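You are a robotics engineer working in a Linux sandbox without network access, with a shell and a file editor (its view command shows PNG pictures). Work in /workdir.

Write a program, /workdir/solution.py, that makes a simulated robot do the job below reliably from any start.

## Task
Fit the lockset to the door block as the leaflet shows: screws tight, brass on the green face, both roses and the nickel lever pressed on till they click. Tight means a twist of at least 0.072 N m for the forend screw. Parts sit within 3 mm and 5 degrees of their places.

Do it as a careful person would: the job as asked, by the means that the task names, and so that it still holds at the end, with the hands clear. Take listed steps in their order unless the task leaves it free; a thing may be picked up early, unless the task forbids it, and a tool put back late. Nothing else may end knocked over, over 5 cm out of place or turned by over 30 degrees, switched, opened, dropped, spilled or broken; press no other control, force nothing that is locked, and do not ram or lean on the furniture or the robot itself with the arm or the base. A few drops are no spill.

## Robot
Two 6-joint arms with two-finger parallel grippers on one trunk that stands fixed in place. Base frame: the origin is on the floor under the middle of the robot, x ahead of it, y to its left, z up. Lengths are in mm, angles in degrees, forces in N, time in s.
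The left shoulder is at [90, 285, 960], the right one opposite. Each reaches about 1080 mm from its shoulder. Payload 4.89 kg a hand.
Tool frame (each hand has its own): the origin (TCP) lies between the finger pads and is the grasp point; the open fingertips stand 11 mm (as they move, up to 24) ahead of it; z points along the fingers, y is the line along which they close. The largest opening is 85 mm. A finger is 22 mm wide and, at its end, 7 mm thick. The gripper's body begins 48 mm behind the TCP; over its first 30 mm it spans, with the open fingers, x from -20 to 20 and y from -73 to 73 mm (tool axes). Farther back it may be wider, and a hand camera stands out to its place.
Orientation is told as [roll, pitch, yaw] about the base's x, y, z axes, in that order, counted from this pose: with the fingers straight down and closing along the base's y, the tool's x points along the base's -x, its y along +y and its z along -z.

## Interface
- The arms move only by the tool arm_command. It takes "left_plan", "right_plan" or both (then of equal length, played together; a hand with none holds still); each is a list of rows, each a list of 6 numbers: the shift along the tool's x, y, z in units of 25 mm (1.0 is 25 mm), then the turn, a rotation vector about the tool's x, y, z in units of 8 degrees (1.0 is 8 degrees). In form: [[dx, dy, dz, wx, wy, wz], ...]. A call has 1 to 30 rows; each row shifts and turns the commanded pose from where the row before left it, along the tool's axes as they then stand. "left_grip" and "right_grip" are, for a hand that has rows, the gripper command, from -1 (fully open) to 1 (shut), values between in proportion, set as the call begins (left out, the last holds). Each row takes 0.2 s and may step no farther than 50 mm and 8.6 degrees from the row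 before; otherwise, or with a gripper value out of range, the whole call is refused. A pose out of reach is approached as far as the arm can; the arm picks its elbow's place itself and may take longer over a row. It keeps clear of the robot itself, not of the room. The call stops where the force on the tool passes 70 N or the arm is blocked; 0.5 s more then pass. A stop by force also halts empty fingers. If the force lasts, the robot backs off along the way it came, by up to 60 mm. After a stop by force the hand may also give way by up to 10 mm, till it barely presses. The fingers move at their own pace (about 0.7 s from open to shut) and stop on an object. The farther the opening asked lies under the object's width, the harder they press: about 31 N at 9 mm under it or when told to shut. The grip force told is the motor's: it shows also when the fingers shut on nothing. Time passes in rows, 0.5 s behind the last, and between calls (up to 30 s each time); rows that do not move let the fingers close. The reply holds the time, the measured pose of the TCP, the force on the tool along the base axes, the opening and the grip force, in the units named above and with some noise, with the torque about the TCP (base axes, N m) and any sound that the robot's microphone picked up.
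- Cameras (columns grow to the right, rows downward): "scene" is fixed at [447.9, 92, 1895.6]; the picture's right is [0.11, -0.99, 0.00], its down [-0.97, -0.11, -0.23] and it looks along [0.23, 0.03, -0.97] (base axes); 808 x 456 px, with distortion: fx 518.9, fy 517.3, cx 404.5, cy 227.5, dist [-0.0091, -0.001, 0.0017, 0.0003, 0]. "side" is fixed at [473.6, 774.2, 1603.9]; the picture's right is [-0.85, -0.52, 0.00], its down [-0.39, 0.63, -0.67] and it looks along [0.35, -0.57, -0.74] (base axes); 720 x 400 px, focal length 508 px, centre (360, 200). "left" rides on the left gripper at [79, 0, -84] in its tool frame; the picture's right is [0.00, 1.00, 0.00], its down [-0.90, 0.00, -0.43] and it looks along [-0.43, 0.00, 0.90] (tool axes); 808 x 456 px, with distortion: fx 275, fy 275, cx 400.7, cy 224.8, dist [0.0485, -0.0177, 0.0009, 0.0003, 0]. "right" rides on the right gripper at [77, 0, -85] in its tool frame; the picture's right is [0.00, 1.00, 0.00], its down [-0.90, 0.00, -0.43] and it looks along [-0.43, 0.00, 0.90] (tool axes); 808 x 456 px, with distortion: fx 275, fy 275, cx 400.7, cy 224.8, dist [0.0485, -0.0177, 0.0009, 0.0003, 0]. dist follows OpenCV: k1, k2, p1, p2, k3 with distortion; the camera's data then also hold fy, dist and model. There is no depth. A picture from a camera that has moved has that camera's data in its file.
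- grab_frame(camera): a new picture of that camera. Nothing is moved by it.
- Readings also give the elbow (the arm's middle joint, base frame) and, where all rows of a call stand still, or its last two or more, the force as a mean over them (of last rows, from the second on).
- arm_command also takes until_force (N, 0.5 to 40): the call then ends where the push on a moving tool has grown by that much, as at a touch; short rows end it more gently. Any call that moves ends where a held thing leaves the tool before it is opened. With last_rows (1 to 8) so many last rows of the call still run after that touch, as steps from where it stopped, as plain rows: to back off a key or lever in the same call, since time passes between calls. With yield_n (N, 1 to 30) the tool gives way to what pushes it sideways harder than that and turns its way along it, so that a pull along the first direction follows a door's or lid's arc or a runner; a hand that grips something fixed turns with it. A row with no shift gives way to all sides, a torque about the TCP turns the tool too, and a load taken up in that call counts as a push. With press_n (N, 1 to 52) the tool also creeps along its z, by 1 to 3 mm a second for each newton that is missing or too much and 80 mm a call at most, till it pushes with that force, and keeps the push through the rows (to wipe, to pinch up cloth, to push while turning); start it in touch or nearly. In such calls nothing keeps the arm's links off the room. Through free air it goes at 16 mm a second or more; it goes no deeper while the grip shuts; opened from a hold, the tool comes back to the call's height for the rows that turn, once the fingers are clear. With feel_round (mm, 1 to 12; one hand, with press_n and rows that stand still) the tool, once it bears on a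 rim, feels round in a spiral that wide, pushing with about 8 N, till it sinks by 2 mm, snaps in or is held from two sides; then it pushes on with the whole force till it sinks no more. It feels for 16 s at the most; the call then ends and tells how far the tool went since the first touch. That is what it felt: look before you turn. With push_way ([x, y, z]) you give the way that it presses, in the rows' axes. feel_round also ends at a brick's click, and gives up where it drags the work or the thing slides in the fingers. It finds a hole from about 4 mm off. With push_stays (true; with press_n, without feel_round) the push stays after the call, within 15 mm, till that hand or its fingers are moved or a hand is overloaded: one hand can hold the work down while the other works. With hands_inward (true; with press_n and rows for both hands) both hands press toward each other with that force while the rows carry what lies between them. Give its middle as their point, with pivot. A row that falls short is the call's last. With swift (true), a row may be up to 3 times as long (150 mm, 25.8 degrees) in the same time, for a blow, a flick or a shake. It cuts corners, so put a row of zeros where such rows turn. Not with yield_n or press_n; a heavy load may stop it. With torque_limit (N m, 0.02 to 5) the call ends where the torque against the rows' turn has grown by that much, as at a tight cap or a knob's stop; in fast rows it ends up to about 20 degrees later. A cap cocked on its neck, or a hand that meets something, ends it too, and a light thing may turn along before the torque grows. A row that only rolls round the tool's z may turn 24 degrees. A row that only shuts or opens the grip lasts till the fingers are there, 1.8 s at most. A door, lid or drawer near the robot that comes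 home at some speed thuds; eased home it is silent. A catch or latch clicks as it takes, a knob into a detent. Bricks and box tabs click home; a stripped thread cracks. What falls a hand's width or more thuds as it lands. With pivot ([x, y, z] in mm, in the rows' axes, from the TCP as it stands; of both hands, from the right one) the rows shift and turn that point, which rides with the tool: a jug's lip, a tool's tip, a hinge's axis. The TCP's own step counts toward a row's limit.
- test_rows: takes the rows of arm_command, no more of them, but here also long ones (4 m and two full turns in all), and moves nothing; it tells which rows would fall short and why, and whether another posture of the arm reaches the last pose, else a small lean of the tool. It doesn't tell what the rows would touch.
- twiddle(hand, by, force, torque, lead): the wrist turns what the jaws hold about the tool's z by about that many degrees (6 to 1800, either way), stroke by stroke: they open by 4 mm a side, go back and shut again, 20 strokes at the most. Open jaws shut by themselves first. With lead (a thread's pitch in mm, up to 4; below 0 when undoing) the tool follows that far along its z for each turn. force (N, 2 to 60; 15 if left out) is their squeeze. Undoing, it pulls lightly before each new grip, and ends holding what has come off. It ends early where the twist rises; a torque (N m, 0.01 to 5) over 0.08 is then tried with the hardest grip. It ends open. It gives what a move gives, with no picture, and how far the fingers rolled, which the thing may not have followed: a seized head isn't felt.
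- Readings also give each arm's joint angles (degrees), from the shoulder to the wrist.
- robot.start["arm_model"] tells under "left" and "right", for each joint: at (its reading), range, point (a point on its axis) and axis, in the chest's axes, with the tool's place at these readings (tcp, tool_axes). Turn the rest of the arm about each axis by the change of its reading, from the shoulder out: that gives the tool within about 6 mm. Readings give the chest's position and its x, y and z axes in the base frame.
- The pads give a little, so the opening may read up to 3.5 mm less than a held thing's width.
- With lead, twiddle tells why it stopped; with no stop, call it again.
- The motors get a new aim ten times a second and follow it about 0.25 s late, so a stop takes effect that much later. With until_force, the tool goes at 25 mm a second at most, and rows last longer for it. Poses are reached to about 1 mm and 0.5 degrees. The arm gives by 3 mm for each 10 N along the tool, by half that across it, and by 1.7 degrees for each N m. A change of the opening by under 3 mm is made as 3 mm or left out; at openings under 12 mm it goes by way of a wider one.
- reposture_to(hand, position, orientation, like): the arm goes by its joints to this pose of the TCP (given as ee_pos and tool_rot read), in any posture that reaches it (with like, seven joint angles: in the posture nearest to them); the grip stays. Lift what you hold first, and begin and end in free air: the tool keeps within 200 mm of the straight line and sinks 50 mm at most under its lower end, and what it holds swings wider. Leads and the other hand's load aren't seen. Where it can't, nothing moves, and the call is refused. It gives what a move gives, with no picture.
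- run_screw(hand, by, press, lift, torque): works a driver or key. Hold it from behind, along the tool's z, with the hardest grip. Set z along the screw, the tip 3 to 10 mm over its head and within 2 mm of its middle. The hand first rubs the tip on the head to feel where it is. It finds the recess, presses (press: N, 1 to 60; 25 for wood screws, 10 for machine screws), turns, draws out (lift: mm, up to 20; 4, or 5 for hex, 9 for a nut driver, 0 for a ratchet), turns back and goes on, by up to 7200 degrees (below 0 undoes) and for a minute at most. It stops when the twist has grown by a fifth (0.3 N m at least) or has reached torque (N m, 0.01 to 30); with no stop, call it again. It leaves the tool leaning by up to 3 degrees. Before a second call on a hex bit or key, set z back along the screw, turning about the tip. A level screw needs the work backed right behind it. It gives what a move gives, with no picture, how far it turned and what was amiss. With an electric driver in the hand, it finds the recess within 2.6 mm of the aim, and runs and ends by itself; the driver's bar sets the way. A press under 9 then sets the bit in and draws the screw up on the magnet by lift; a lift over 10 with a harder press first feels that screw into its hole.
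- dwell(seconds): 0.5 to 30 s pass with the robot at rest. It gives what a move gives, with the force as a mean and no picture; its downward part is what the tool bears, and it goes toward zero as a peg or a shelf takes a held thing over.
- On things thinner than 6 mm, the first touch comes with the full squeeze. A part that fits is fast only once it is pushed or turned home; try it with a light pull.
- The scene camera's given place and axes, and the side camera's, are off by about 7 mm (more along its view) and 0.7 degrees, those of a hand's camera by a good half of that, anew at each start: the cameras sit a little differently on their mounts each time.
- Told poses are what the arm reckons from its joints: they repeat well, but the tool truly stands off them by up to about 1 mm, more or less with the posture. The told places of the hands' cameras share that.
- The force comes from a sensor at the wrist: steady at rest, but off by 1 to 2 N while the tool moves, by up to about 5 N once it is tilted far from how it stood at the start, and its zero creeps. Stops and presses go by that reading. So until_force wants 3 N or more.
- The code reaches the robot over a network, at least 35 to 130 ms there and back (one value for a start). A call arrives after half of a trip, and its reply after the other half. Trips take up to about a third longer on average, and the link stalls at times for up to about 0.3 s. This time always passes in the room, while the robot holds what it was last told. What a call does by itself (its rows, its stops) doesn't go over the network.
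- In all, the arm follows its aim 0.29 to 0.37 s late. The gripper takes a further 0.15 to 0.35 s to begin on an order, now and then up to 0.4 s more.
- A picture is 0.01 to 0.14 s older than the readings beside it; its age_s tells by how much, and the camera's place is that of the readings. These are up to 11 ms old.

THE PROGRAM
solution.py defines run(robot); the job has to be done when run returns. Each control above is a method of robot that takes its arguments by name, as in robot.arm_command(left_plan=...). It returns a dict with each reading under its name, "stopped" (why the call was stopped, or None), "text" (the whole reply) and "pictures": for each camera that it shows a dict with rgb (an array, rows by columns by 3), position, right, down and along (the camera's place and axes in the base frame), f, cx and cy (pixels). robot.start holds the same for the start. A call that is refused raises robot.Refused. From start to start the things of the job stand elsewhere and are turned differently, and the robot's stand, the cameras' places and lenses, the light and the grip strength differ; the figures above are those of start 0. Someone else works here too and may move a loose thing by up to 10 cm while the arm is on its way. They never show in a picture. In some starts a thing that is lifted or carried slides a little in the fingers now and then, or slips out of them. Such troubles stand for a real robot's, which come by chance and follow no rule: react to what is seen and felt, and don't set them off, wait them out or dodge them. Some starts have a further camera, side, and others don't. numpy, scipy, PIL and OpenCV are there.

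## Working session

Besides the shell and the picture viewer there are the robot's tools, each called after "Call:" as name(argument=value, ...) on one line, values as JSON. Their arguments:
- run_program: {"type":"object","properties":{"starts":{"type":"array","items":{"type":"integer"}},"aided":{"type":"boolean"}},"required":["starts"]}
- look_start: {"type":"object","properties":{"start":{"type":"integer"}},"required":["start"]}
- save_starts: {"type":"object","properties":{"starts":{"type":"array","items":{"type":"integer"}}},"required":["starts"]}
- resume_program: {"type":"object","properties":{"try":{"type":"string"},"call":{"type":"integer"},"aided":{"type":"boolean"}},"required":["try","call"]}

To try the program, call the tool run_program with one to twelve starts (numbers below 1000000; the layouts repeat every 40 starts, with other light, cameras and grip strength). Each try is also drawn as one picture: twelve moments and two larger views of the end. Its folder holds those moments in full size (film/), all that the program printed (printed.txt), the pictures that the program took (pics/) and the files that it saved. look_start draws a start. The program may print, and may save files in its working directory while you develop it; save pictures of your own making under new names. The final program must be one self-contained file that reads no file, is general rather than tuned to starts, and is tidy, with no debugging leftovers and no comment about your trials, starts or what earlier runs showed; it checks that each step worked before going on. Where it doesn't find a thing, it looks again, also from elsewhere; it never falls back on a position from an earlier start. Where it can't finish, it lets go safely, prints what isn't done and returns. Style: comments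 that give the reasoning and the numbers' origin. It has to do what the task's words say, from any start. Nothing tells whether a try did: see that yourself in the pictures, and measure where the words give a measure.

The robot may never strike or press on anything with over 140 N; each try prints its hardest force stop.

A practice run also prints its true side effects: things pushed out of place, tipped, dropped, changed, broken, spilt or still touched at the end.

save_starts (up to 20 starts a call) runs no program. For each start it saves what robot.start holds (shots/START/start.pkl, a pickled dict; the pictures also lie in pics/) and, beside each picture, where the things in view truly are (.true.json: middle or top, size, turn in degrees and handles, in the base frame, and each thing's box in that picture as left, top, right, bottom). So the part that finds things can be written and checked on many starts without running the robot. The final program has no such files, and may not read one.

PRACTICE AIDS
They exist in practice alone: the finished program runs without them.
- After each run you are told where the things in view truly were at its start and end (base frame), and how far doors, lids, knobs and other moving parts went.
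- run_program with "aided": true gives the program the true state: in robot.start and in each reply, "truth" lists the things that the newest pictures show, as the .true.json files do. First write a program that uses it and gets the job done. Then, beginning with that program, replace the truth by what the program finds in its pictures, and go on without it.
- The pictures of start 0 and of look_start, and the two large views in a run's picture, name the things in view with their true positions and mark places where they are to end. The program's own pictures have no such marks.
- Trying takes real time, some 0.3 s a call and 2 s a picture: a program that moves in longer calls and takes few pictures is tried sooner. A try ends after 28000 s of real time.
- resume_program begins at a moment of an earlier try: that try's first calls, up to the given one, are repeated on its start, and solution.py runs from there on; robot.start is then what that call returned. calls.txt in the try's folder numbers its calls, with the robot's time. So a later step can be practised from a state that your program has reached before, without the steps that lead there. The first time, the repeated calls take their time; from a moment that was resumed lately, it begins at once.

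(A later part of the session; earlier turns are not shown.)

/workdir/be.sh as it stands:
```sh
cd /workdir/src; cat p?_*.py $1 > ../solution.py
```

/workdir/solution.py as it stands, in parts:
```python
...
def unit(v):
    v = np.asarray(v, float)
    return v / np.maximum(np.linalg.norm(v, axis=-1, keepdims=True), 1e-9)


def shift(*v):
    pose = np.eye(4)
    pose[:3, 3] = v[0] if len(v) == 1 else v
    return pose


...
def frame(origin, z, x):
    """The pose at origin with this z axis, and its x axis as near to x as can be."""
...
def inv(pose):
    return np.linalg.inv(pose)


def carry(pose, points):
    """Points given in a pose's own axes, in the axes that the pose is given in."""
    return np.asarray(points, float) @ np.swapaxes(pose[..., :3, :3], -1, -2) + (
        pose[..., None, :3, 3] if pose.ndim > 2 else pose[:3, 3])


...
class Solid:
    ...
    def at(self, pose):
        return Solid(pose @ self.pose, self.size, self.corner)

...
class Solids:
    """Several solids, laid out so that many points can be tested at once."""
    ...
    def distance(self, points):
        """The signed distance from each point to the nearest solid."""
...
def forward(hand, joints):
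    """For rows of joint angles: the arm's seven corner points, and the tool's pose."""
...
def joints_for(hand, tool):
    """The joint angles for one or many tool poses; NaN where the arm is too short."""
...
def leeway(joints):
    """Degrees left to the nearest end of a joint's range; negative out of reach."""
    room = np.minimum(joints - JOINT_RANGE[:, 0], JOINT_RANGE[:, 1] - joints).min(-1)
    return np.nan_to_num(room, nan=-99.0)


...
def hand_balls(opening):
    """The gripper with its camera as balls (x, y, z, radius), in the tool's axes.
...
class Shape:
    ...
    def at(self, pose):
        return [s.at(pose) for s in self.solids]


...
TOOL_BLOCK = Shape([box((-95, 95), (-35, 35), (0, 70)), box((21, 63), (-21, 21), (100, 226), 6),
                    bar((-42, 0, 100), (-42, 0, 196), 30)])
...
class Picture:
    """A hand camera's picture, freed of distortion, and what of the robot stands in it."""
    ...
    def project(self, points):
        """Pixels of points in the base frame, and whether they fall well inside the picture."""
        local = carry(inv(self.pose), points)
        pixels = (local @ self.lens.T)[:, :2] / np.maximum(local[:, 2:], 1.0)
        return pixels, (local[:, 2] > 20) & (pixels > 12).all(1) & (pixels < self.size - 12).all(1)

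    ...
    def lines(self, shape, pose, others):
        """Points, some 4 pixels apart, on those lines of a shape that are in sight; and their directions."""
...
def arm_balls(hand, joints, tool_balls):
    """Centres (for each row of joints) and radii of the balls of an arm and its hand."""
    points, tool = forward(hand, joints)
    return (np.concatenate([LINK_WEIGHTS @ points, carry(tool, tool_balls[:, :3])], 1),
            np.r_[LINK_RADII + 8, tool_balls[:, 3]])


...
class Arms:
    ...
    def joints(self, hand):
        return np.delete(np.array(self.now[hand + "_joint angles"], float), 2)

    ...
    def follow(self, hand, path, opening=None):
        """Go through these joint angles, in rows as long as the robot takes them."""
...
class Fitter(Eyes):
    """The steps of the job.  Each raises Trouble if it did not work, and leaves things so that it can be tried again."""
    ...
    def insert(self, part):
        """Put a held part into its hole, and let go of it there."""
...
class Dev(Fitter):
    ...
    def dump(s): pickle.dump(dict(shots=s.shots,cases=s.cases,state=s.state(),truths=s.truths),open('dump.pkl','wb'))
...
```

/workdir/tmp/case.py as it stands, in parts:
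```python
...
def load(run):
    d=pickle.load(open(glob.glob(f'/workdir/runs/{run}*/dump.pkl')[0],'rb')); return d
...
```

```bash
cd /workdir; W=170 ./lg 053_start8 0 48 | grep -E 'lever|screw' | head -20; W=170 ./lg 053_start8 345 420 | grep -v chain | head -60; python - <<'E'
import cv2,numpy as np,glob
fs=sorted(glob.glob('/workdir/runs/053_start8/film/*.png'))
ims=[cv2.imread(f) for f in fs]; print(ims[0].shape)
h,w=ims[0].shape[:2]
cr=[cv2.resize(i[int(h*.68):h,int(w*.28):int(w*.55)],None,fx=1.5,fy=1.5) for i in ims]
cv2.imwrite('/workdir/tmp/a.png',np.vstack([np.hstack(cr[:4]),np.hstack(cr[4:8]),np.hstack(cr[8:])]))
E
```

```text
 38 97 seek brass lever 16 [694.8 259.5 729.5] E[0.6 -0.6 0.5]
 48 135 seek nickel lever 20 [1141.8 514.9 729.4] E[329.9 897.2 0.3]
 48 135 seek far screw 20 [769.8 -270. 725.3] E[0.1 0.2 0.9]
 48 135 seek near screw 20 [971.5 -88.7 724.6] E[0.1 -0. 0.2]
 345 795 > fit_part near screw
 345 795 > take near screw right G(w12 z[-0.69, 0.09, -0.72] f0) [971.5 -88.7 724.6]
 348 807 refit near screw c14 [pic29r] Fit([972.7 -88.1 724.8] 0.75 n47) E[1.4 0.2 0.4]
 351 813 * r [977.2 -88.5 745.5] F [1.4, -0.3, 2.8] T 0.06 op 16.8 the right forearm leant on something, up to 5 N
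 353 816 > lay_down near screw
 354 828 > put near screw [700.5 -352.2 725. ]
 355 830 * r [700.6 -348.5 745.4] F [-0.5, 0.5, 2.3] T 0.0 op 4.0 TOUCH
 357 833 > take near screw right G(w9 z[-0.99, 0.0, -0.11] f1) [701.4 -352.2 725. ]
 359 840 refit tool block c15 [pic30r] Fit([862.3 -320.7 719.7] 0.99 n49) 
 359 840 refit near screw c16 [pic30r] Fit([703.9 -353.3 724.8] 0.73 n54) E[-0.1 0.4 0.5]
 359 840 > take near screw right G(w9 z[-0.99, 0.0, -0.11] f1) [703.9 -353.3 724.8]
 361 842 refit tool block c17 [pic31r] Fit([862.5 -320.5 719.7] 0.99 n44) 
 361 842 refit near screw c18 [pic31r] Fit([704. -353.4 724.6] 0.76 n54) E[0.1 0.4 0.2]
 365 849 * r [706.6 -356.2 749.7] F [0.5, 0.4, 0.6] T 0.0 op 18.0 TOUCH
 367 851 ! take the right hand got no proper hold of the near screw
 367 851 ! fit_part the right hand got no proper hold of the near screw
 367 851 > fit_part near screw
 367 851 stayed near screw = False
 367 851 > find near screw
 373 862 refit tool block c19 [pic32r pic33r pic34r] Fit([861.9 -320.5 719.4] 0.70 n444) 
 373 862 refit drilled block c20 [pic32r pic33r pic34r] Fit([730.4 -150.5 720. ] 0.90 n322) E[0.4 -0.5 -0. ]
 373 862 refit nickel rose c21 [pic32r pic33r pic34r] Fit([637.5 -73.8 719.8] 0.86 n58) E[0.5 -0.8 -0.2]
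 373 862 refit thumbturn cylinder c22 [pic32r pic33r pic34r] Fit([781.9 -110.1 766.5] 0.71 n242) E[-0.1 -0.2 0.5]
 377 877 remeasure [703.8 -353.7 725.1] [pic35r pic36r] Fit([703.9 -353.3 724.8] 0.80 n87) tilt 92.5 E[-0.1 0.5 2.4]
 377 877 seek near screw 5 [703.9 -353.3 724.8] E[-0.1 0.5 2.4]
 377 877 ! fit_part no hand can get at the near screw
 377 877 > fit_part near screw
 377 877 stayed near screw = False
 377 877 > find near screw
 383 891 refit tool block c23 [pic37r pic38r pic39r] Fit([861.6 -321.1 719.7] 0.70 n378) 
 383 891 refit drilled block c24 [pic37r pic38r pic39r] Fit([730.4 -150.7 720.5] 0.92 n240) E[0.4 -0.6 0.5]
 383 891 refit thumbturn cylinder c25 [pic37r pic38r pic39r] Fit([782.1 -109.9 766.3] 0.77 n76) E[0.1 0.1 0.3]
 387 906 remeasure [703.8 -353.5 725.2] [pic40r pic41r] Fit([704.2 -353.7 724.5] 0.79 n79) tilt 87.0 E[0.2 0. 0.8]
 387 906 seek near screw 5 None 
 391 914 seek near screw 7 None 
 391 914 ! fit_part no hand can get at the near screw
 391 914 > fit_part near screw
 391 914 stayed near screw = False
 391 914 > find near screw
 397 933 refit tool block c26 [pic44r pic45r pic46r] Fit([861.6 -321.1 719.9] 0.67 n504) 
 397 933 refit drilled block c27 [pic44r pic45r pic46r] Fit([730.2 -150.6 720.3] 0.97 n210) E[0.1 -0.6 0.3]
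 397 933 refit thumbturn cylinder c28 [pic44r pic45r pic46r] Fit([782. -109.4 766.3] 0.83 n93) E[0. 0.6 0.3]
 401 947 remeasure [704. -353.6 725.4] [pic47r pic48r] Fit([704.3 -354.1 725.3] 0.77 n76) tilt 83.5 E[0.4 -0.4 0.9]
 401 947 seek near screw 5 None 
 405 955 seek near screw 7 None 
 405 955 > take near screw right G(w9 z[-0.97, 0.0, -0.24] f1) [704.3 -354.1 725.3]
 407 968 refit tool block c29 [pic51r] Fit([862.3 -320.7 719.7] 0.99 n44) 
 407 968 refit near screw c30 [pic51r] Fit([704. -353.9 725.2] 0.81 n53) E[0.1 -0.2 0.8]
 410 974 * r [705.6 -356.8 745.4] F [0.0, -0.1, 2.2] T 0.0 op 16.5 TOUCH
 413 978 > insert near screw
 417 987 gauge c33 [pic52l pic53r] 0.76 n81 step [0.3 -0.1 0.5 0.5 0.2 0. ] rel [0.1 -0.3 33.7 0.6 0.2 -0.1] E[1.4 0.3 1.3]
(400, 640, 3)
```

View /workdir/tmp/a.png

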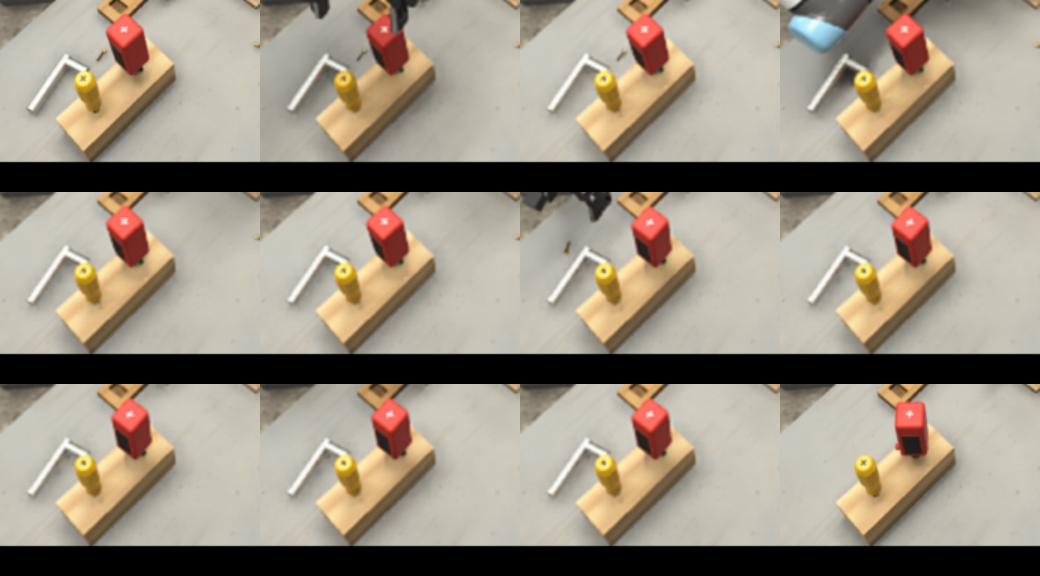

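```bash
cd /workdir; cat src/p3_vision.py
```

```text
# ---------------------------------------------------------------------------
# Seeing.  Polished metal takes any colour from its surroundings, so things are
# known by their outlines: first roughly, in pictures redrawn as seen from
# straight above, then exactly, by laying the solids' edges on the picture's.
# ---------------------------------------------------------------------------

FAINT = 1.0   # an edge this steep (Lab units a pixel; about three times the grain) counts half


class Picture:
    """A hand camera's picture, freed of distortion, and what of the robot stands in it."""

    def __init__(self, hand, shot, robot_solids):
        self.hand, self.robot_solids = hand, robot_solids
        self.told = self.pose = frame(shot["position"], shot["along"], shot["right"])
        self.lens = np.array([[shot["f"], 0, shot["cx"]], [0, shot.get("fy", shot["f"]), shot["cy"]], [0, 0, 1]])
        self.size = np.array(shot["rgb"].shape[1::-1])
        maps = cv2.initUndistortRectifyMap(self.lens, np.array(shot.get("dist", [0.0] * 5)), None, self.lens,
                                           tuple(self.size), cv2.CV_32FC1)
        rgb = cv2.remap(shot["rgb"], *maps, cv2.INTER_CUBIC, borderMode=cv2.BORDER_REPLICATE)
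        self.lab = cv2.GaussianBlur(cv2.cvtColor(np.float32(rgb / 255), cv2.COLOR_RGB2Lab), (0, 0), 0.6)
        self.glare = min(5 * float((rgb.min(2) > 248).mean()), 1.0)  # 1 where a fifth of it is plain white

    def project(self, points):
        """Pixels of points in the base frame, and whether they fall well inside the picture."""
        local = carry(inv(self.pose), points)
        pixels = (local @ self.lens.T)[:, :2] / np.maximum(local[:, 2:], 1.0)
        return pixels, (local[:, 2] > 20) & (pixels > 12).all(1) & (pixels < self.size - 12).all(1)

    def sample(self, pixels):
        """The Lab colours at a table of pixels."""
        return cv2.remap(self.lab, np.float32(pixels), None, cv2.INTER_LINEAR, borderMode=cv2.BORDER_REPLICATE)

    def lines(self, shape, pose, others):
        """Points, some 4 pixels apart, on those lines of a shape that are in sight; and their directions."""
        eye = self.pose[:3, 3]
        spacing = 2 ** (round(2 * math.log2(np.linalg.norm(pose[:3, 3] - eye) / 70)) / 2)
        points, ways = visible(shape, pose, eye, spacing)
        keep = self.project(points)[1]
        keep[keep] = ~hidden(points[keep], eye, others + self.robot_solids)
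        return points[keep], ways[keep]

    def uncovered(self, solids):
        """A mask of the pixels that show neither the robot nor these solids."""
        mask = np.zeros(self.size[::-1], np.float32)
        mask[8:-8, 12:-12] = 1
        for solid in self.robot_solids + solids:
            local = carry(inv(self.pose), outline(solid, self.pose[:3, 3], 8.0, ends=True)[0])
            local = local[local[:, 2] > 15]
            if len(local) > 2:
                hull = cv2.convexHull(np.int32((local @ self.lens.T)[:, :2] / local[:, 2:]))
                cv2.fillConvexPoly(mask, hull, 0)
        return cv2.erode(mask, np.ones((5, 5)))


@functools.cache
def section(width, length, corner, spacing, ends):
    """Points round a rounded rectangle, and the outline's direction there."""
    def shares(stretch):
        count = max(round(stretch / spacing), 2 * (stretch > 0))
        return np.linspace(0, 1, count + 1) if ends else (np.arange(count) + 0.5) / max(count, 1)

    centres = CORNERS * (np.array([width, length]) / 2 - corner)
    points, angles = [], []
    for k in range(4):
        here, there = centres[k], centres[(k + 1) % 4]
        bend, side = shares(corner * math.pi / 2), shares(np.linalg.norm(there - here))
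        points += [np.tile(here, (len(bend), 1)), here + side[:, None] * (there - here)]
        angles += [k + bend, np.full(len(side), k + 1)]
    angles = np.concatenate(angles) * math.pi / 2
    out = np.c_[np.cos(angles), np.sin(angles)]
    return np.concatenate(points) + corner * out, np.c_[-out[:, 1], out[:, 0]]


def outline(solid, eye, spacing, ends=False):
    """Points on a solid's edges, and where its sides turn away from the eye; and the lines' directions."""
    width, length, height = solid.size
    ring, ways = section(width, length, solid.corner, spacing, ends)
    levels = {-height / 2, height / 2}
    points = [np.c_[ring, np.full(len(ring), z)] for z in levels]
    ways = [np.c_[ways, np.zeros(len(ring))]] * len(levels)
    count, eye = round(height / spacing), carry(inv(solid.pose), eye)[:2]
    for signs in CORNERS if count else []:
        centre = signs * (solid.size[:2] / 2 - solid.corner)
        places, distance = [centre], np.linalg.norm(eye - centre)
        if solid.corner:
            angles = (math.atan2(*(eye - centre)[::-1])
                      + np.array([-1, 1]) * math.acos(solid.corner / max(distance, solid.corner)))
            places = [centre + solid.corner * out for out in np.c_[np.cos(angles), np.sin(angles)]
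                      if (out * signs > 0).all()]
        for place in places:
            points.append(np.c_[np.tile(place, (count, 1)), ((np.arange(count) + 0.5) / count - 0.5) * height])
            ways.append(np.tile(Z, (count, 1)))
    return carry(solid.pose, np.concatenate(points)), np.concatenate(ways) @ solid.pose[:3, :3].T


def hidden(points, eye, solids):
    """Which points the solids hide from the eye.  Each solid is taken as a prism of 16 sides."""
    angles = np.arange(16) * math.pi / 8
    normals = np.r_[np.c_[np.cos(angles), np.sin(angles), np.zeros(16)], [Z, -Z]]
    out = np.zeros(len(points), bool)
    rays = unit(points - eye)
    for solid in solids:
        to, radius = solid.pose[:3, 3] - eye, np.linalg.norm(solid.size) / 2
        near = np.flatnonzero(~out & (rays @ to > math.sqrt(max(to @ to - radius ** 2, 0)) - 1e6 * (to @ to < radius ** 2)))
        if len(near):
            limits = np.abs(normals) @ (solid.size / 2 - solid.corner * (X + Y)) - 0.12
            limits[:16] += 0.98 * solid.corner
            back = inv(solid.pose)
            a, b = carry(back, points[near]) @ normals.T - limits, carry(back, eye) @ normals.T - limits
            crossing = a / np.where(a == b, 1e-9, a - b)
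            enter = np.where(a > 0, np.where(b > 0, 2, crossing), 0).max(1)
            out[near] = enter < np.where(b > 0, crossing, 1).min(1, where=a <= 0, initial=1)
    return out


def visible(shape, pose, eye, spacing):
    """Points on those lines of a shape that it does not hide itself, and their directions."""
    solids = shape.at(pose)
    lines = [(*outline(s, eye, spacing), 0 * Z) for s in solids]
    for mark in (m.at(pose) for m in shape.marks):
        if unit(eye - mark.pose[:3, 3]) @ mark.pose[:3, 2] > 0.25:
            lines.append((*outline(mark, eye, spacing), 4 * mark.pose[:3, 2]))  # it may lie in a recess
    keep = ~hidden(np.concatenate([points + lift for points, _, lift in lines]), eye, solids)
    return [np.concatenate([line[k] for line in lines])[keep] for k in (0, 1)]


class Edges:
    """The edges that pictures show across the lines of a shape at a supposed pose."""

    def __init__(self, shape, pose, pictures, others, axes, spread, most):
        """A step of the pose is counted in these axes, in units of spread.

        Edges are sought as far off as such steps reach, but most pixels at the most.
        """
        offsets = np.arange(-most - 1, most + 2.0)
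        slopes, steepness = [], []
        for picture in pictures:
            points, ways = picture.lines(shape, pose, others)
            if not len(points):
                continue
            pixels = picture.project(points)[0]
            along = unit(picture.project(points + 0.1 * ways)[0] - pixels)
            across = np.c_[-along[:, 1], along[:, 0]]
            colours = np.mean([picture.sample((pixels + k * along)[:, None] + offsets[:, None] * across[:, None])
                               for k in (-1.2, 0, 1.2)], 0)
            steepness.append(np.linalg.norm(np.gradient(colours, axis=1), axis=2))
            local = carry(inv(picture.pose), points)
            pull = np.c_[across, -(across * local[:, :2]).sum(1) / local[:, 2]] * picture.lens[0, 0] / local[:, 2:]
            pull = pull @ picture.pose[:3, :3].T @ axes[:3, :3]
            slopes.append(np.c_[pull, np.cross(carry(inv(axes), points), pull) * math.pi / 180] * spread)
        self.slopes = np.concatenate(slopes or [np.zeros((0, 6))])   # pixels across the line for each step
        steepness = np.concatenate(steepness or [np.zeros((0, len(offsets)))])
        before, peak, after = steepness[:, :-2], steepness[:, 1:-1], steepness[:, 2:]
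        self.strength = np.where((peak > before) & (peak >= after), peak ** 2 / (peak ** 2 + FAINT ** 2), 0)
        self.at = offsets[1:-1] + np.clip((before - after) / 2 / np.minimum(before + after - 2 * peak, -1e-6), -1, 1)

    def nearness(self, step, blur):
        off = self.at - (self.slopes @ step)[:, None]
        return self.strength * np.exp(-0.5 * (off / blur) ** 2), off

    def best_step(self, so_far, scale):
        """The step that lays the most lines on edges: drawn by lot, ever nearer round the best ones."""
        rng, most = np.random.default_rng(0), self.at.shape[1] // 2
        some = rng.permutation(len(self.at))[:500]
        steps = np.r_[np.zeros((1, 6)), rng.normal(0, scale, (1500, 6))]
        reach = np.median(np.linalg.norm(self.slopes, axis=1)) * scale
        for share in (0.3, 0.15, 0.07, 0.03):
            blur = max(reach * share * 0.7, 0.8)
            table = np.zeros((len(some), 2 * most + 3), np.float32)
            for k in range(-math.ceil(2 * blur), math.ceil(2 * blur) + 1):
                np.maximum(table, cv2.warpAffine(np.float32(self.strength[some]), np.float32([[1, 0, k + 1], [0, 1, 0]]),
                                                 table.shape[::-1]) * math.exp(-0.5 * (k / blur) ** 2), out=table)
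            columns = np.clip(np.rint(steps @ self.slopes[some].T).astype(int) + most + 1, 0, 2 * most + 2)
            worth = (table[np.arange(len(some)), columns].mean(1) * min(len(self.at), 150) / 2
                     - 0.5 * ((so_far + steps) ** 2).sum(1))
            best = steps[np.argsort(-worth)[:20]]
            steps = np.r_[best, np.repeat(best, 30, 0) + rng.normal(0, scale * share, (600, 6))]
        return best[0]

    def settle(self, so_far, step):
        """Least squares from a good step on.  Returns the step, and how firmly the edges hold it."""
        for blur in (1.5, 1.2, 1.0, 0.8, 0.8, 0.8):
            weights, off = self.nearness(step, blur)
            weights /= weights.sum(1, keepdims=True) + 0.25
            firmness = self.slopes.T * weights.sum(1) @ self.slopes
            step = step + np.linalg.solve(firmness + np.eye(6), self.slopes.T @ (weights * off).sum(1) - so_far - step)
        return step, firmness


Fit = collections.namedtuple("Fit", "pose share count doubt")


def fit(shape, pose, pictures, spread, others=(), axes=None):
    """Lay a shape's lines on the pictures' edges.

    spread tells how far it may be from pose: along and about the given axes, or else its own.
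    The result tells the share of its lines' points that lie on an edge, their count, and
    the covariance that is left.
    """
    axes = pose if axes is None else axes
    spread, total, start = np.array(spread, float), np.zeros(6), inv(axes) @ pose
    for scale, most in ((1.0, 30), (0.3, 10), (0, 5)):
        edges = Edges(shape, pose, pictures, list(others), axes @ shift(total[:3] * spread[:3]), spread, most)
        if len(edges.at) < 8:
            return Fit(pose, 0.0, 0, np.diag(spread ** 2))
        step, firmness = edges.settle(total, edges.best_step(total, scale) if scale else np.zeros(6))
        total += step
        pose = axes @ pose_of(total * spread) @ start
    return Fit(pose, edges.nearness(step, 1.0)[0].max(1).mean(), len(edges.at),
               np.linalg.inv(firmness + np.eye(6)) * np.outer(spread, spread))


def sharpness(height, squared_distance):
    """What a view of a level surface is worth: a near and steep one the most."""
    return (height ** 2 / squared_distance) ** 1.5 * np.minimum(400 ** 2 / squared_distance, 2)


class Overhead:
    """Pictures redrawn as seen from straight above, and blended, for a patch of the table."""

    def __init__(self, pictures, corner, size, others, cell=2.0):
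        """The patch begins at the pose corner and spans size along that pose's x and y."""
        self.views = [(picture, picture.uncovered(list(others))) for picture in pictures]
        self.corner, self.cell, self.cells = corner, cell, tuple(int(length / cell) for length in size)

    def blend(self, height, measure):
        """The mean of measure(colours) over the pictures, for the plane this high above the table."""
        plane = self.corner @ shift(0, 0, height)
        total, weights = 0, 0.01
        for picture, uncovered in self.views:
            local = inv(picture.pose) @ plane
            warp = picture.lens @ local[:3, [0, 1, 3]] * [self.cell, self.cell, 1]
            colours, free = (cv2.warpPerspective(layer, warp, self.cells, flags=cv2.INTER_LINEAR | cv2.WARP_INVERSE_MAP)
                             for layer in (picture.lab, uncovered))
            x, y = np.meshgrid(*[np.arange(count, dtype=np.float32) for count in self.cells], sparse=True)
            eye = np.float32(inv(local)[:3, 3])
            squared = (x * self.cell - eye[0]) ** 2 + (y * self.cell - eye[1]) ** 2 + eye[2] ** 2
            ahead = warp[2, 0] * x + warp[2, 1] * y + warp[2, 2] > 0
            weight = (free > 0.99) * ahead * sharpness(eye[2], squared) * (1 - 0.9 * picture.glare)
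            total, weights = total + measure(colours) * weight[..., None], weights + weight
        return np.float32(total / weights[..., None])

    @staticmethod
    def grain(colours):
        """How plainly each pixel lies on an edge, as a vector at twice the edge's angle."""
        colours = cv2.GaussianBlur(colours, (0, 0), 0.7)
        x, y = (cv2.Sobel(colours, -1, *order, scale=1 / 8) for order in ((1, 0), (0, 1)))
        xx, yy, xy = (cv2.transform(a * b, np.ones((1, 3))) for a, b in ((x, x), (y, y), (x, y)))
        return np.dstack([yy - xx, -2 * xy]) / (xx + yy + (1.5 * FAINT) ** 2)[..., None]

    def peaks(self, worth, count):
        """Rows and columns of the highest separate peaks."""
        rows, columns = np.nonzero((worth == maximum_filter(worth, round(24 / self.cell))) & (worth > 0))
        best = np.argsort(-worth[rows, columns])[:count]
        return zip(rows[best], columns[best])

    def search(self, shape, rest, count, yaws=(0, 360)):
        """The likeliest poses of a shape that lies on the table as in rest, but anywhere and turned anyhow."""
        middle = carry(rest, shape.middle) * (X + Y)
        rest = shift(-middle) @ rest
        points, ways = visible(shape, rest, 1e5 * Z, 4.0)
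        keep = np.random.default_rng(0).permutation(np.flatnonzero(np.abs(ways[:, 2]) < 0.7))
        layers = np.rint(points[keep, 2] / 16)
        keep = keep[[(layers == layer).mean() > 0.12 for layer in layers]][:64]
        points, angles = points[keep], np.arctan2(ways[keep, 1], ways[keep, 0])
        layers, radius = np.rint(points[:, 2] / 16), np.linalg.norm(points[:, :2], axis=1).max()
        stride = 1 + round(radius / 120)   # a large thing may be sought in larger steps
        cell, answers = self.cell * stride, {}
        rim = math.ceil(radius / cell) + 1
        for layer in set(layers):
            grain = self.blend(points[layers == layer, 2].mean(), self.grain)
            answers[layer] = [np.pad(cv2.dilate(np.maximum(grain @ np.float32([math.cos(a), math.sin(a)]), 0),
                                                np.ones((2 * stride + 1,) * 2))[::stride, ::stride], rim)
                              for a in np.arange(8) * math.pi / 4]
        height, width = grain[::stride, ::stride].shape[:2]
        best, best_yaw = np.zeros((2, height, width), np.float32)
        turns = len(shape.twins) if abs(rest[2, 2]) > 0.9 else 1
        for yaw in np.arange(*yaws, min(100 * cell / radius, 15) * turns) / turns:
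            offsets = np.rint(carry(turn(Z, yaw), points)[:, :2] / cell).astype(int) + rim
            bins = np.rint((angles + math.radians(yaw)) * 8 / math.pi).astype(int) % 8
            worth = np.zeros_like(best)
            for layer, k, (column, row) in zip(layers, bins, offsets):
                worth += answers[layer][k][row:row + height, column:column + width]
            best_yaw[worth > best] = yaw
            np.maximum(best, worth, out=best)
        return [self.corner @ shift(column * cell, row * cell, 0) @ turn(Z, best_yaw[row, column]) @ rest
                for row, column in self.peaks(best, count)]


def yellowness(shape, pose, pictures, others):
    """How much yellower than the table round it a thing is, where it shows most: glare hides brass."""
    points = carry(pose, shape.balls[:, :3])
    around = points.mean(0) + np.random.default_rng(0).uniform(-70, 70, (80, 3)) * (X + Y)
    values = [0.0]
    for picture in pictures:
        seen = picture.project(points)[1] & ~hidden(points, picture.pose[:3, 3], others + picture.robot_solids)
        if seen.mean() > 0.6:
            inside, outside = (picture.sample(picture.project(p)[0][None])[0, :, 2] for p in (points[seen], around))
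            values.append(np.percentile(inside, 70) - np.percentile(outside, 35))
    return max(values)


def of_colour(brass, shape, pose, pictures, others):
    """Whether a thing is brass, or is not, as it should be.  Nickel comes to 7 at the most, brass to 18 at the least."""
    return brass is None or brass == (yellowness(shape, pose, best_views(shape, pose, pictures, others), others) > 12)


def best_views(shape, pose, pictures, others, count=4):
    """The pictures that show a thing largest and least hidden."""
    points = carry(pose, shape.balls[::1 + len(shape.balls) // 40, :3])
    worth = [(p.project(points)[1] & ~hidden(points, p.pose[:3, 3], others + p.robot_solids)).mean() ** 2
             * (1 - 0.6 * p.glare) / np.linalg.norm(points.mean(0) - p.pose[:3, 3]) for p in pictures]
    return [pictures[k] for k in np.argsort(worth)[::-1][:count] if worth[k] > 0.3 * max(worth)]


def fit_lying(shape, pose, pictures, others, off=4.0):
    """Fit a thing that lies on the table, up to about off millimetres from pose."""
    yaw = 0.01 if len(shape.twins) > 2 and abs(pose[2, 2]) > 0.99 else min(70 * off / shape.radius, 15)
    return fit(shape, pose, best_views(shape, pose, pictures, others), (off, off, 0.7, 0.4, 0.4, yaw),
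               others, shift(carry(pose, shape.middle)))


def fit_free(shape, pose, pictures, others):
    """Fit a thing that may lean anyhow, a few millimetres and degrees from pose."""
    return fit(shape, pose, pictures, [2.5] * 3 + [min(150 / shape.radius, 6)] * 3, others, shift(carry(pose, shape.middle)))


def calibrate(pictures, door):
    """The door's pose, and how each hand's camera really sits, from many views of the door.

    A camera is off its told place by some 4 mm and half a degree, and the hand
    itself by up to 1 mm in each posture.
    """
    sights = []
    for picture in pictures:
        seen = fit(DOOR, door, [picture], (6, 6, 6, 0.8, 0.8, 1.2))
        if seen.share > 0.55 and seen.count > 250:
            weight = inv(np.linalg.cholesky(4 * seen.doubt + np.diag([0.4] * 3 + [0.06] * 3) ** 2))
            sights.append((picture, inv(picture.pose) @ seen.pose, weight))

    def unpack(x):
        return door @ shift(x[:3]) @ turn(Z, x[3]), dict(zip(HANDS, (pose_of(x[4:10]), pose_of(x[10:]))))

    def misfit(x):
        pose, mounts = unpack(x)
        return np.concatenate([weight @ step_of(inv(pose) @ picture.told @ mounts[picture.hand] @ seen)
                               for picture, seen, weight in sights]
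                              + [x[4:] / (([5] * 3 + [0.5] * 3) * 2), [(pose[2, 3] - TABLE - DOOR_HEIGHT) / 0.5]])

    door, mounts = unpack(least_squares(misfit, np.zeros(16), loss="soft_l1", f_scale=1.5).x)
    for picture in pictures:
        picture.pose = picture.told @ mounts[picture.hand]
    return door, mounts


def candidates(shape, rests, pictures, others, patch, brass=None, yaws=(0, 360)):
    """The places on a patch (a corner and a size) where a thing may lie, the likeliest first."""
    overhead = Overhead(pictures, *patch, others, 1.5 if shape is SCREW else 2.0)
    solid, found = Solids(others), []
    for rest in rests:
        poses = overhead.search(shape, rest, 6, yaws)
        if len(shape.twins) == 1 and yaws == (0, 360):
            # From above, one end may be taken for the other.
            middles = [carry(pose, shape.middle) for pose in poses[:3]]
            poses += [shift(middle) @ turn(Z, 180) @ shift(-middle) @ pose for middle, pose in zip(middles, poses)]
        for pose in poses:
            seen = fit_lying(shape, pose, pictures, others, 4.0 if shape is not LEAFLET else 10.0)
            apart_from_others = solid.distance(carry(seen.pose, shape.balls[:, :3])).min() > 0
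            if seen.share > 0.3 and apart_from_others and of_colour(brass, shape, seen.pose, pictures, others):
                found.append(seen)
    return sorted(found, key=lambda seen: -seen.share)


class Strays:
    """The edges in some pictures that nothing known accounts for: among them, a thing that has fallen is sought."""

    def __init__(self, pictures, plain, busy):
        """plain are the shapes and poses of things that it may lie on; busy are solids to be masked altogether."""
        self.pictures, self.maps, self.sums = pictures, [], []
        self.others = busy + [s for shape, pose in plain for s in shape.at(pose)]
        for picture in pictures:
            grain = Overhead.grain(picture.lab)
            angle, strength = np.arctan2(grain[..., 1], grain[..., 0]) / 2, np.linalg.norm(grain, axis=2)
            steep = 150 * FAINT * np.sqrt(strength / (1.001 - strength))
            edges = cv2.Canny(np.int16(-steep * np.sin(angle)), np.int16(steep * np.cos(angle)), 130, 220, L2gradient=True) > 0
            free = np.uint8(picture.uncovered(busy))
            for shape, pose in plain:
                for pixel in picture.project(picture.lines(shape, pose, busy)[0])[0]:
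                    cv2.circle(free, np.int32(pixel.round()), 3, 0, -1)
            edges &= free > 0
            self.sums.append(cv2.integral(np.uint8(edges)))
            self.maps.append(np.array([cv2.distanceTransform(np.uint8(
                ~edges | (np.cos(2 * angle - k * math.pi / 4) < 0.75)), cv2.DIST_L2, 3) for k in range(8)]))

    def heaps(self, spots, odds, radius, count):
        """Those of these spots, well apart, round which the pictures show the most stray edge, weighed by odds."""
        total, weights = 0, 0.1
        for picture, sums in zip(self.pictures, self.sums):
            pixels, seen = picture.project(spots)
            seen[seen] = ~hidden(spots[seen], picture.pose[:3, 3], self.others + picture.robot_solids)
            depth = np.maximum(carry(inv(picture.pose), spots)[:, 2], 20)
            reach = radius * picture.lens[0, 0] / depth
            (x0, y0), (x1, y1) = (np.clip(pixels + side * reach[:, None], 0, picture.size).astype(int).T for side in (-1, 1))
            weight = seen * np.minimum(300 / depth, 1) ** 2
            total = total + weight * np.sqrt((sums[y1, x1] - sums[y0, x1] - sums[y1, x0] + sums[y0, x0]) / reach)
            weights = weights + weight
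        plenty, heaps = odds * total / weights, []
        for _ in range(count):
            heaps.append(spots[plenty.argmax()])
            plenty[np.linalg.norm(spots - heaps[-1], axis=1) < 1.4 * radius] = 0
        return heaps

    def worth(self, shape, poses, pictures, blur):
        """How much of its lines a shape has within about blur millimetres of stray edges, at each of these poses."""
        ways, points, alongs, lengths = outlooks(shape)
        total = 0
        for picture in pictures:
            distances, local = self.maps[self.pictures.index(picture)], np.float32(inv(picture.pose) @ poses)
            middles, turns = carry(local, shape.middle[None])[:, 0], np.swapaxes(local[:, :3, :3], 1, 2)
            k = (np.float32((turns @ -middles[..., None])[..., 0]) @ ways.T).argmax(1)
            at, along = points[k] @ turns + local[:, None, :3, 3], alongs[k] @ turns
            depth = np.maximum(at[..., 2], 20)
            x, y = at[..., 0] / depth, at[..., 1] / depth
            bins = np.rint(np.arctan2(along[..., 1] - y * along[..., 2], along[..., 0] - x * along[..., 2]) * (8 / math.pi))
            f, centre = picture.lens[0, 0], picture.lens[:2, 2] + 0.5
            off = distances[bins.astype(int) % 8, np.clip(y * f + centre[1], 0, picture.size[1] - 1).astype(int),
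                            np.clip(x * f + centre[0], 0, picture.size[0] - 1).astype(int)]
            total = total + np.maximum(1 - off / (1 + blur * f / depth), 0).mean(1) * lengths[k]
        return total

    def search(self, shape, spot):
        """The best fit of a shape that lies turned anyhow, with its middle near a spot.

        Poses are drawn by lot, and the best ones are varied ever less.  Once, they are also
        turned about the axes of their solids, in case only one of these lies right.
        """
        rng, balls = np.random.default_rng(0), shape.balls[::1 + len(shape.balls) // 30]
        count, blur, centred = 25000, shape.radius / 6, shift(-shape.middle)
        pictures = best_views(shape, shift(spot) @ centred, self.pictures, self.others, 3)
        poses = poses_at(spot + rng.normal(0, shape.radius, (count, 3)) * (0.3, 0.3, 0.15),
                         Rotation.random(count, random_state=rng))[:, None] @ centred
        flips = np.array([s.pose @ turn(X, over) @ turn(Z, roll) @ inv(s.pose)
                          for s in shape.solids for over in (0, 180) for roll in range(0, 360, 15)])
        for keep in (300, 150, 40, 150, 60, 30, 15, 8):
            every = poses.reshape(-1, 4, 4)
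            sunk = np.maximum(TABLE - (carry(every, balls[:, :3])[..., 2] - balls[:, 3]).min(1), 0)
            worth = (self.worth(shape, every, pictures, blur) * np.exp(-(sunk / blur) ** 2 / 8)).reshape(len(poses), -1)
            best = np.argsort(-worth.max(1))[:keep]
            poses = poses[best, worth.argmax(1)[best], None]
            if keep == 40:
                poses = (poses @ flips).reshape(-1, 1, 4, 4)
            else:
                blur = max(0.75 * blur, 1.5)
                steps = rng.normal(0, 0.55 * blur, (40, 6)) * np.repeat([1, 1.5 / shape.radius], 3) * (np.arange(40) > 0)[:, None]
                poses = poses @ inv(centred) @ poses_at(steps[:, :3], Rotation.from_rotvec(steps[:, 3:])) @ centred
        return max((fit_free(shape, pose, pictures, self.others) for pose in poses[:6, 0]),
                   key=lambda seen: seen.share * min(seen.count, 60))


@functools.cache
def outlooks(shape):
    """For many ways to look at a shape: 40 points on the lines in sight, their directions, and a weight for their length."""
    ways = unit(np.random.default_rng(0).normal(size=(250, 3)))
    points, alongs, lengths = [], [], []
    for way in ways:
        at, along = visible(shape, np.eye(4), shape.middle + 350 * way, shape.radius / 25)
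        length = np.cumsum(np.linalg.norm(np.cross(along, way), axis=1))
        some = np.searchsorted(length, (np.arange(40) + 0.5) / 40 * length[-1])
        points.append(at[some]), alongs.append(along[some]), lengths.append(length[-1])
    return np.float32(ways), np.float32(points), np.float32(alongs), np.sqrt(np.divide(lengths, max(lengths)))
```

```bash
cd /workdir; sed -n 1,75p src/p6_eyes.py; sed -n '/def presses/,$p' src/p5_plan.py | tail -32; grep -h 'leant' runs/0[45]*/log.txt | cut -c1-220
```

```text
# ---------------------------------------------------------------------------
# Looking about.
# ---------------------------------------------------------------------------

def camera_turns():
    """Many ways to hold a camera that looks level or downward along its z."""
    turns = np.tile(np.eye(4), (4000, 1, 1))
    turns[:, :3, :3] = Rotation.random(len(turns), random_state=2).as_matrix()
    return turns[turns[:, 2, 2] < 0.1]


# The share of a shape's lines that lie on edges: from which a find is taken as it is, from
# which it is taken after a close look, and from which a thing known to be there is measured.
SURE, LIKELY, FAINTLY = 0.72, 0.5, 0.35
CAMERA_TURNS = camera_turns()
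# The spots where a loose part may lie within the arms' reach, in the door's axes.
TABLE_SPOTS = np.array([(x, y, 5 - DOOR_HEIGHT) for x in range(-185, 260, 30) for y in range(-555, 560, 30)], float)
# The spots where a fallen one's middle may be: on the table, the clamp's foot, the two blocks or the door.
FALL_SPOTS = np.array([(x, y, z - DOOR_HEIGHT) for x in range(-194, 300, 8) for y in range(-600, 600, 8)
                       for z in (5, 16, 24, 48, 185)], float)


class Eyes(Cell):
    """The arms as bearers of cameras."""

    def __init__(self, robot):
        super().__init__(robot)
        self.pictures = []
        self.mounts = {hand: np.eye(4) for hand in HANDS}   # from each camera's told place to its true one
        self.glare = dict.fromkeys(HANDS, 0.0)
        self.lenses = {}                                     # each camera's told place in its tool's axes
        for hand in HANDS:
            shot = robot.start["pictures"].get(hand) or self.call("grab_frame", camera=hand)["pictures"][hand]
            self.lenses[hand] = inv(self.tool(hand)) @ frame(shot["position"], shot["along"], shot["right"])

    def arm(self, hand):
        return arm_solids(hand, self.joints(hand), self.tool(hand), self.opening(hand))

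    def snap(self, hand):
        shot = self.call("grab_frame", camera=hand)["pictures"][hand]
        picture = Picture(hand, shot, self.arm("left") + self.arm("right"))
        picture.pose = picture.told @ self.mounts[hand]
        self.glare[hand] += (picture.glare - self.glare[hand]) / 3
        self.pictures = self.pictures[-29:] + [picture]
        return picture

    def look(self, hands, points, distance, way=-Z, unlike=(), across=(), but=None):
        """Take a picture of these points with one of these hands.

        It is taken from about this far, as nearly along way and at right angles to the ways
        in across as can be, and from another side than the pictures in unlike.  but is the
        part that the points lie on.
        """
        views = []
        for hand in hands:
            other, opening = OTHER[hand], self.opening(hand) if self.held(hand) else 85
            farther = np.repeat([1, 1.3, 1.7], len(CAMERA_TURNS))
            aims = np.tile(CAMERA_TURNS, (3, 1, 1))
            aims[:, :3, 3] = points.mean(0) - aims[:, :3, 2] * distance * farther[:, None]
            cameras = aims @ turn(X, -11)   # the fingers stand in the picture's lower part
            tools = cameras @ inv(self.lenses[hand])
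            joints = joints_for(hand, tools)
            worth = (aims[:, :3, 2] @ way - sum((aims[:, :3, 2] @ v) ** 2 for v in across) - 0.5 * np.log(farther)
                     - 0.5 * self.glare[hand] - np.nan_to_num(np.abs(joints - self.joints(hand)) @ JOINT_COST) / 2500)
            for picture in unlike:
                alike = aims[:, :3, 2] @ unit(points.mean(0) - picture.pose[:3, 3])
                worth -= 0.4 * np.exp(8 * (alike - 1)) + 0.06 * cameras[:, :3, 0] @ picture.pose[:3, 0] / len(unlike)
            order = [k for k in np.argsort(-worth) if leeway(joints[k]) > 8][:400]
            if not order:
                continue
            busy = self.busy(other)
            space = Space(hand, self.riding(hand, opening), self.solids(), self.bulk(other) if busy else None)
            others = self.things(but) + (self.arm(other) if busy else [])
        ease = self.ease(hand, ways, opening, self.solids(but=part), other)
        best = (ease - [2 * grasp.cost for grasp in grasps]).argmax()
        return ease[best], touches[best], opening

    def shove(self, part, goals, cost):
        """The best way to slide a thing over the table to one of these poses: hand, tool pose and goal."""
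        solids, things = self.solids(but=part), self.things(but=part)
        # It need not keep farther from the others than it is now.
        least = min(gaps(part.shape, part.pose[None], things)[0] - 1.5, 6)
        free = [k for k in np.argsort(cost)[:600] if gaps(part.shape, line(part.pose, goals[k], 5), things).min() > least]
        free = free[:15] + free[15::1 + len(free) // 50]
        best = -math.inf, None
        for hand, grasp, twin in itertools.product(HANDS, part.grasps, part.shape.twins) if free else ():
            ease = self.pick_ease(hand, grasp, (part.pose @ twin)[None], solids)[0]
            if ease > 0:
                ease = np.minimum(ease, self.pick_ease(hand, grasp, goals[free] @ twin, solids))
                worth = np.where(ease > 0, np.minimum(ease, 14) - grasp.cost - cost[free], -np.inf)
                if worth.max() > best[0]:
                    best = worth.max(), (hand, grasp, twin, goals[free[worth.argmax()]])
        if best[1] is None:
            raise NoWay(f"the {part.name} cannot be slid")
        return best[1]

    def sweep(self, part):
        """The solids that a part passes through on its way home."""
        return [s for out in np.arange(0, part.stroke + AHEAD + 8, 8) for s in part.shape.at(self.door @ part.home @ shift(0, 0, out))]

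    def near(self, pose, most, count):
        """Many poses on the table round this one, and how far off each is: a degree counts as a millimetre."""
        steps = yawed(self.rng.uniform(0, 360, count)).apply(np.outer(self.rng.uniform(0, most, count), X))
        yaws = self.rng.uniform(-20, 20, count) * self.rng.uniform(0, 1, count)
        return shift(pose[:3, 3]) @ poses_at(steps, yawed(yaws)) @ shift(-pose[:3, 3]) @ pose, np.linalg.norm(steps, axis=1) + np.abs(yaws)
 351    813   * r [977.2 -88.5 745.5] F [1.4, -0.3, 2.8] T 0.06 op 16.8 the right forearm leant on something, up to 5 N
```

```bash
cd /workdir; cat > tmp/fa.py <<'E'
import sys,pickle; sys.path.insert(0,'/workdir')
from solution import *
d=pickle.load(open('runs/053_start8/dump.pkl','rb'))
st=d['state']; TB=st['parts'][9][0]; print('tool block',TB[:3,3],TB[:3,0])
names=['ua']*7+['el']*3+['fa']*8+['w1']*5+['w2']*4+['w3']*4
lens=st['lenses']
def rep(n,steps):
    h,shot,rs=d['shots'][n]; tool=frame(shot['position'],shot['along'],shot['right'])@inv(lens[h])
    for lab,T in steps(tool):
        j=joints_for(h,T); hb=hand_balls(20); c,r=arm_balls(h,j,hb)
        for k,s in enumerate(TOOL_BLOCK.at(TB)):
            g=Solids([s]).distance(c[0])-r; i=g.argmin()
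            if g[i]<25: print(n,lab,'solid',k,'gap %.1f'%g[i],(names+['hand']*99)[i],i,c[0][i],r[i])
rep(29,lambda t:[('back',t),('grasp',t@shift(0,0,40)),('lift',shift(0,0,45)@t@shift(0,0,40))])
rep(116,lambda t:[('back',t),('grasp',t@shift(0,0,40)),('lift',shift(0,0,45)@t@shift(0,0,40))])
import json,glob
for f in sorted(glob.glob('runs/053_start8/pics/*.true.json'))[:0]: print(f)
E
python tmp/fa.py; ls runs/053_start8/pics | sed -n '9,14p'; cat shots/8/pics/*scene*.true.json | python -c "
import json,sys
for t in json.load(sys.stdin):
    if 'driver' in t['name'] or 'bar' in t['name'] or 'tool' in t['name']: print(t)"
```

```text
tool block [ 861.5 -320.4  719.3] [0.1 1.  0. ]
29 grasp solid 1 gap 11.9 w1 19 [ 778.8 -291.4  869.6] 52.0
29 grasp solid 2 gap 17.3 w1 18 [ 784.7 -323.6  869.6] 52.0
29 lift solid 1 gap 12.0 w1 19 [ 778.8 -291.4  914.6] 52.0
29 lift solid 2 gap 17.6 w1 18 [ 784.7 -323.6  914.6] 52.0
116 back solid 1 gap 20.8 hand 68 [ 796.7 -316.5  890.6] 30.0
116 grasp solid 1 gap 21.0 hand 68 [ 796.6 -316.6  850.6] 30.0
116 lift solid 1 gap 21.0 hand 68 [ 796.6 -316.6  895.6] 30.0
002_left.json
002_left.png
005_right.json
005_right.png
009_left.json
009_left.pngTraceback (most recent call last):
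  File "<string>", line 4, in <module>
    if 'driver' in t['name'] or 'bar' in t['name'] or 'tool' in t['name']: print(t)
                   ~^^^^^^^^
TypeError: string indices must be integers, not 'str'
```

```bash
cd /workdir; cp solution.py tmp/keep.py; cat > src/e_y.py <<'E'

import pickle
def run(robot):
    robot.start.setdefault('pictures',{})
    b=Fitter(robot); st=pickle.load(open('/workdir/runs/053_start8/state345.pkl','rb')) if 0 else None
    out=[]
    print(b.joints('right'), joints_for('right',b.tool('right')), b.now['right_elbow'], forward('right',b.joints('right'))[0][0])
    for c in ('scene','side'):
        try: r=robot.grab_frame(camera=c); out.append((c,r['pictures'][c])); print([t for t in r.get('truth',[]) if 'driver' in t['name']])
        except Exception as e: print(e)
    b.unknown=275
    for tool in (frame((700,120,1060),unit((0.3,-1,-0.45)),Z), frame((900,60,1080),unit((-0.1,-1,-0.55)),Z)):
        try:
            print(leeway(joints_for('left',tool))); b.follow('left',[b.joints('left'),joints_for('left',tool)],85)
            out.append(('left',robot.grab_frame(camera='left')['pictures']['left']))
        except Exception as e: print(e)
    pickle.dump((out,b.joints('right')),open('out.pkl','wb'))
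E
sh be.sh e_y.py
```

```text
(no output)
```

Call:
resume_program(try="053_start8", call=351, aided=true)

```text
start 8: the program ran to its end; ended at 822 s after 8 calls; force stops 0; side effects: lk drivers power/way is still touched; picture: runs/054_start8/film.png
truly, at the start (base frame, mm): mortise lock middle [917.0, 208.0, 780.0], turned -105.0 degrees; brass lever middle [726.0, 224.0, 729.0], turned -30.0 degrees; thumbturn cylinder middle [782.0, -110.0, 757.0], turned -6.0 degrees; forend screw middle [983.0, -86.0, 723.0], turned -53.0 degrees; forend screw middle [771.0, -282.0, 723.0], turned -149.0 degrees; brass rose middle [784.0, 414.0, 725.0], turned 147.0 degrees; nickel rose middle [637.0, -73.0, 725.0], turned -145.0 degrees; nickel lever middle [760.0, -370.0, 729.0], turned -77.0 degrees; electric cross screwdriver middle [863.0, -278.0, 879.0], turned -94.0 degrees; cross screwdriver middle [859.0, -362.0, 821.0], turned -94.0 degrees; way bar (green end pushed in: it drives in; red: o middle [859.0, -278.0, 828.0], slid to 5.0 (shut -5.0, open 5.0); electric cross screwdriver shaft middle [864.0, -278.0, 775.0], turned to -0.0 degrees (shut 0.0, open 360.0); tool block middle [862.0, -321.0, 755.0], turned -94.0 degrees; drilled block middle [730.0, -150.0, 729.0], turned -90.0 degrees
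truly, at the end (base frame, mm): mortise lock middle [820.0, 30.0, 869.0], turned -90.0 degrees; brass lever middle [726.0, 224.0, 729.0], turned -30.0 degrees; thumbturn cylinder middle [782.0, -110.0, 757.0], turned -6.0 degrees; forend screw middle [983.0, -86.0, 723.0], turned -53.0 degrees; forend screw middle [888.0, 30.0, 892.0], turned -170.0 degrees; brass rose middle [784.0, 414.0, 725.0], turned 147.0 degrees; nickel rose middle [637.0, -73.0, 725.0], turned -145.0 degrees; nickel lever middle [760.0, -370.0, 729.0], turned -77.0 degrees; electric cross screwdriver shaft middle [865.0, -278.0, 775.0], turned to -184.1 degrees (shut 0.0, open 360.0); way bar (green end pushed in: it drives in; red: o middle [863.0, -277.0, 829.0], slid to 3.5 (shut -5.0, open 5.0); drilled block middle [730.0, -150.0, 729.0], turned -90.0 degrees; electric cross screwdriver middle [868.0, -276.0, 879.0], turned -89.0 degrees; tool block middle [862.0, -320.0, 755.0], turned -94.0 degrees; slotted block middle [917.0, 208.0, 742.0], turned -105.0 degrees; cross screwdriver middle [859.0, -362.0, 821.0], turned -94.0 degrees; tape measure middle [1230.0, -440.0, 753.0], turned -77.0 degrees
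truly, parts that move: way bar (green end pushed in: it drives in; red: o slides from -5 (shut) to 5 (open) mm: 5 at the start, 2.9 to 5 on the way, 3.5 at the end; electric cross screwdriver shaft turns from 0 (shut) to 360 (open) degrees: -0 at the start, -184.1 to -0 on the way, -184.1 at the end
[ 10.7  72.9  50.8 163.3  84.8  -6.4] [ 10.65757757  72.85603849  50.85786544 163.22569672  84.77047491
  -6.42688753] [458.1, -338.1, 1084.8] [[  34.37800708 -284.39943408  960.        ]
 [ 433.52714713 -208.9794211  1084.96713822]
 [ 457.84947375 -337.70169745 1084.96713822]
 [ 778.30507023 -277.15098389  867.46812266]
 [ 754.72541008 -152.35915873  867.46812266]
 [ 830.4370273  -138.05330014  931.21052164]
 [ 977.31548001  -87.97914095  745.51372923]]
[{'name': 'electric cross screwdriver', 'centre': [868.0, -276.0, 879.0], 'size': [42.0, 42.0, 134.0], 'yaw': -88.0, 'tilt': 2, 'foot_top_z': [811.0, 947.0]}, {'name': 'cross screwdriver', 'centre': [859.0, -362.0, 821.0], 'size': [32.0, 28.0, 190.0], 'yaw': -94.0, 'tilt': 1, 'foot_top_z': [726.0, 916.0]}]
[{'name': 'electric cross screwdriver', 'centre': [868.0, -275.0, 879.0], 'size': [42.0, 42.0, 134.0], 'yaw': -88.0, 'tilt': 2, 'foot_top_z': [811.0, 947.0]}, {'name': 'cross screwdriver', 'centre': [859.0, -362.0, 821.0], 'size': [32.0, 28.0, 190.0], 'yaw': -94.0, 'tilt': 1, 'foot_top_z': [726.0, 916.0]}]
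14.071593583620125
9.822994684336312
```

```bash
cd /workdir; cp tmp/keep.py solution.py; cat > tmp/fb.py <<'E'
import sys,pickle; sys.path.insert(0,'/workdir')
from solution import *
out,j=pickle.load(open('runs/054_start8/out.pkl','rb'))
d=pickle.load(open('runs/053_start8/dump.pkl','rb')); st=d['state']; TB=st['parts'][9][0]
c,r=arm_balls('right',j,hand_balls(16)); c=c[0]; ims=[]
for name,shot in out:
    if name!='left': continue
    p=Picture('left',shot,[]); p.pose=p.told@st['mounts']['left']
    im=cv2.cvtColor(np.uint8(cv2.cvtColor(p.lab,cv2.COLOR_Lab2RGB)*255),cv2.COLOR_RGB2BGR); im=cv2.resize(im,None,fx=3,fy=3,interpolation=cv2.INTER_CUBIC)
    px=p.project(c)[0]; z=carry(inv(p.pose),c)[:,2]
    for k in range(14,24): cv2.circle(im,np.int32(px[k]*3+1),int((r[k]-8)*275/z[k]*3),(0,255,0),1)
    for q in p.project(p.lines(TOOL_BLOCK,TB,[])[0])[0]: cv2.circle(im,np.int32(q*3+1),1,(255,0,255),-1)
    m=np.int32(p.project(np.array([[820,-280,850.]]))[0][0]*3); ims.append(cv2.getRectSubPix(im,(640,560),(float(m[0]),float(m[1]))))
cv2.imwrite('tmp/a.png',np.hstack(ims))
E
python tmp/fb.py; python - <<'E'
import json,glob
for f in glob.glob('/workdir/shots/8/pics/*scene*.true.json'):
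    d=json.load(open(f)); d=d if isinstance(d,list) else [v for v in d.values() if isinstance(v,list)][0]
    for t in d:
        if 'driver' in t['name'] or 'bar' in t['name']: print(t)
E
```

```text
{'name': 'electric cross screwdriver', 'centre': [863.0, -278.0, 879.0], 'size': [42.0, 42.0, 134.0], 'yaw': -94.0, 'tilt': 0, 'foot_top_z': [812.0, 946.0], 'box': [315, 331, 351, 383]}
{'name': 'cross screwdriver', 'centre': [859.0, -362.0, 821.0], 'size': [32.0, 28.0, 190.0], 'yaw': -94.0, 'tilt': 1, 'foot_top_z': [726.0, 916.0], 'box': [288, 379, 311, 415]}
{'name': 'way bar (green end pushed in: it drives in; red: o', 'centre': [859.0, -278.0, 828.0], 'moves': 'slides', 'axis': [-1.0, 0.07, -0.01], 'now': 5.0, 'shut_open': [-5.0, 5.0]}
{'name': 'electric cross screwdriver shaft', 'centre': [864.0, -278.0, 775.0], 'moves': 'turns', 'axis': [-0.01, 0.0, 1.0], 'pivot': [865.0, -278.0, 726.0], 'now': -0.0, 'shut_open': [0.0, 360.0]}
```

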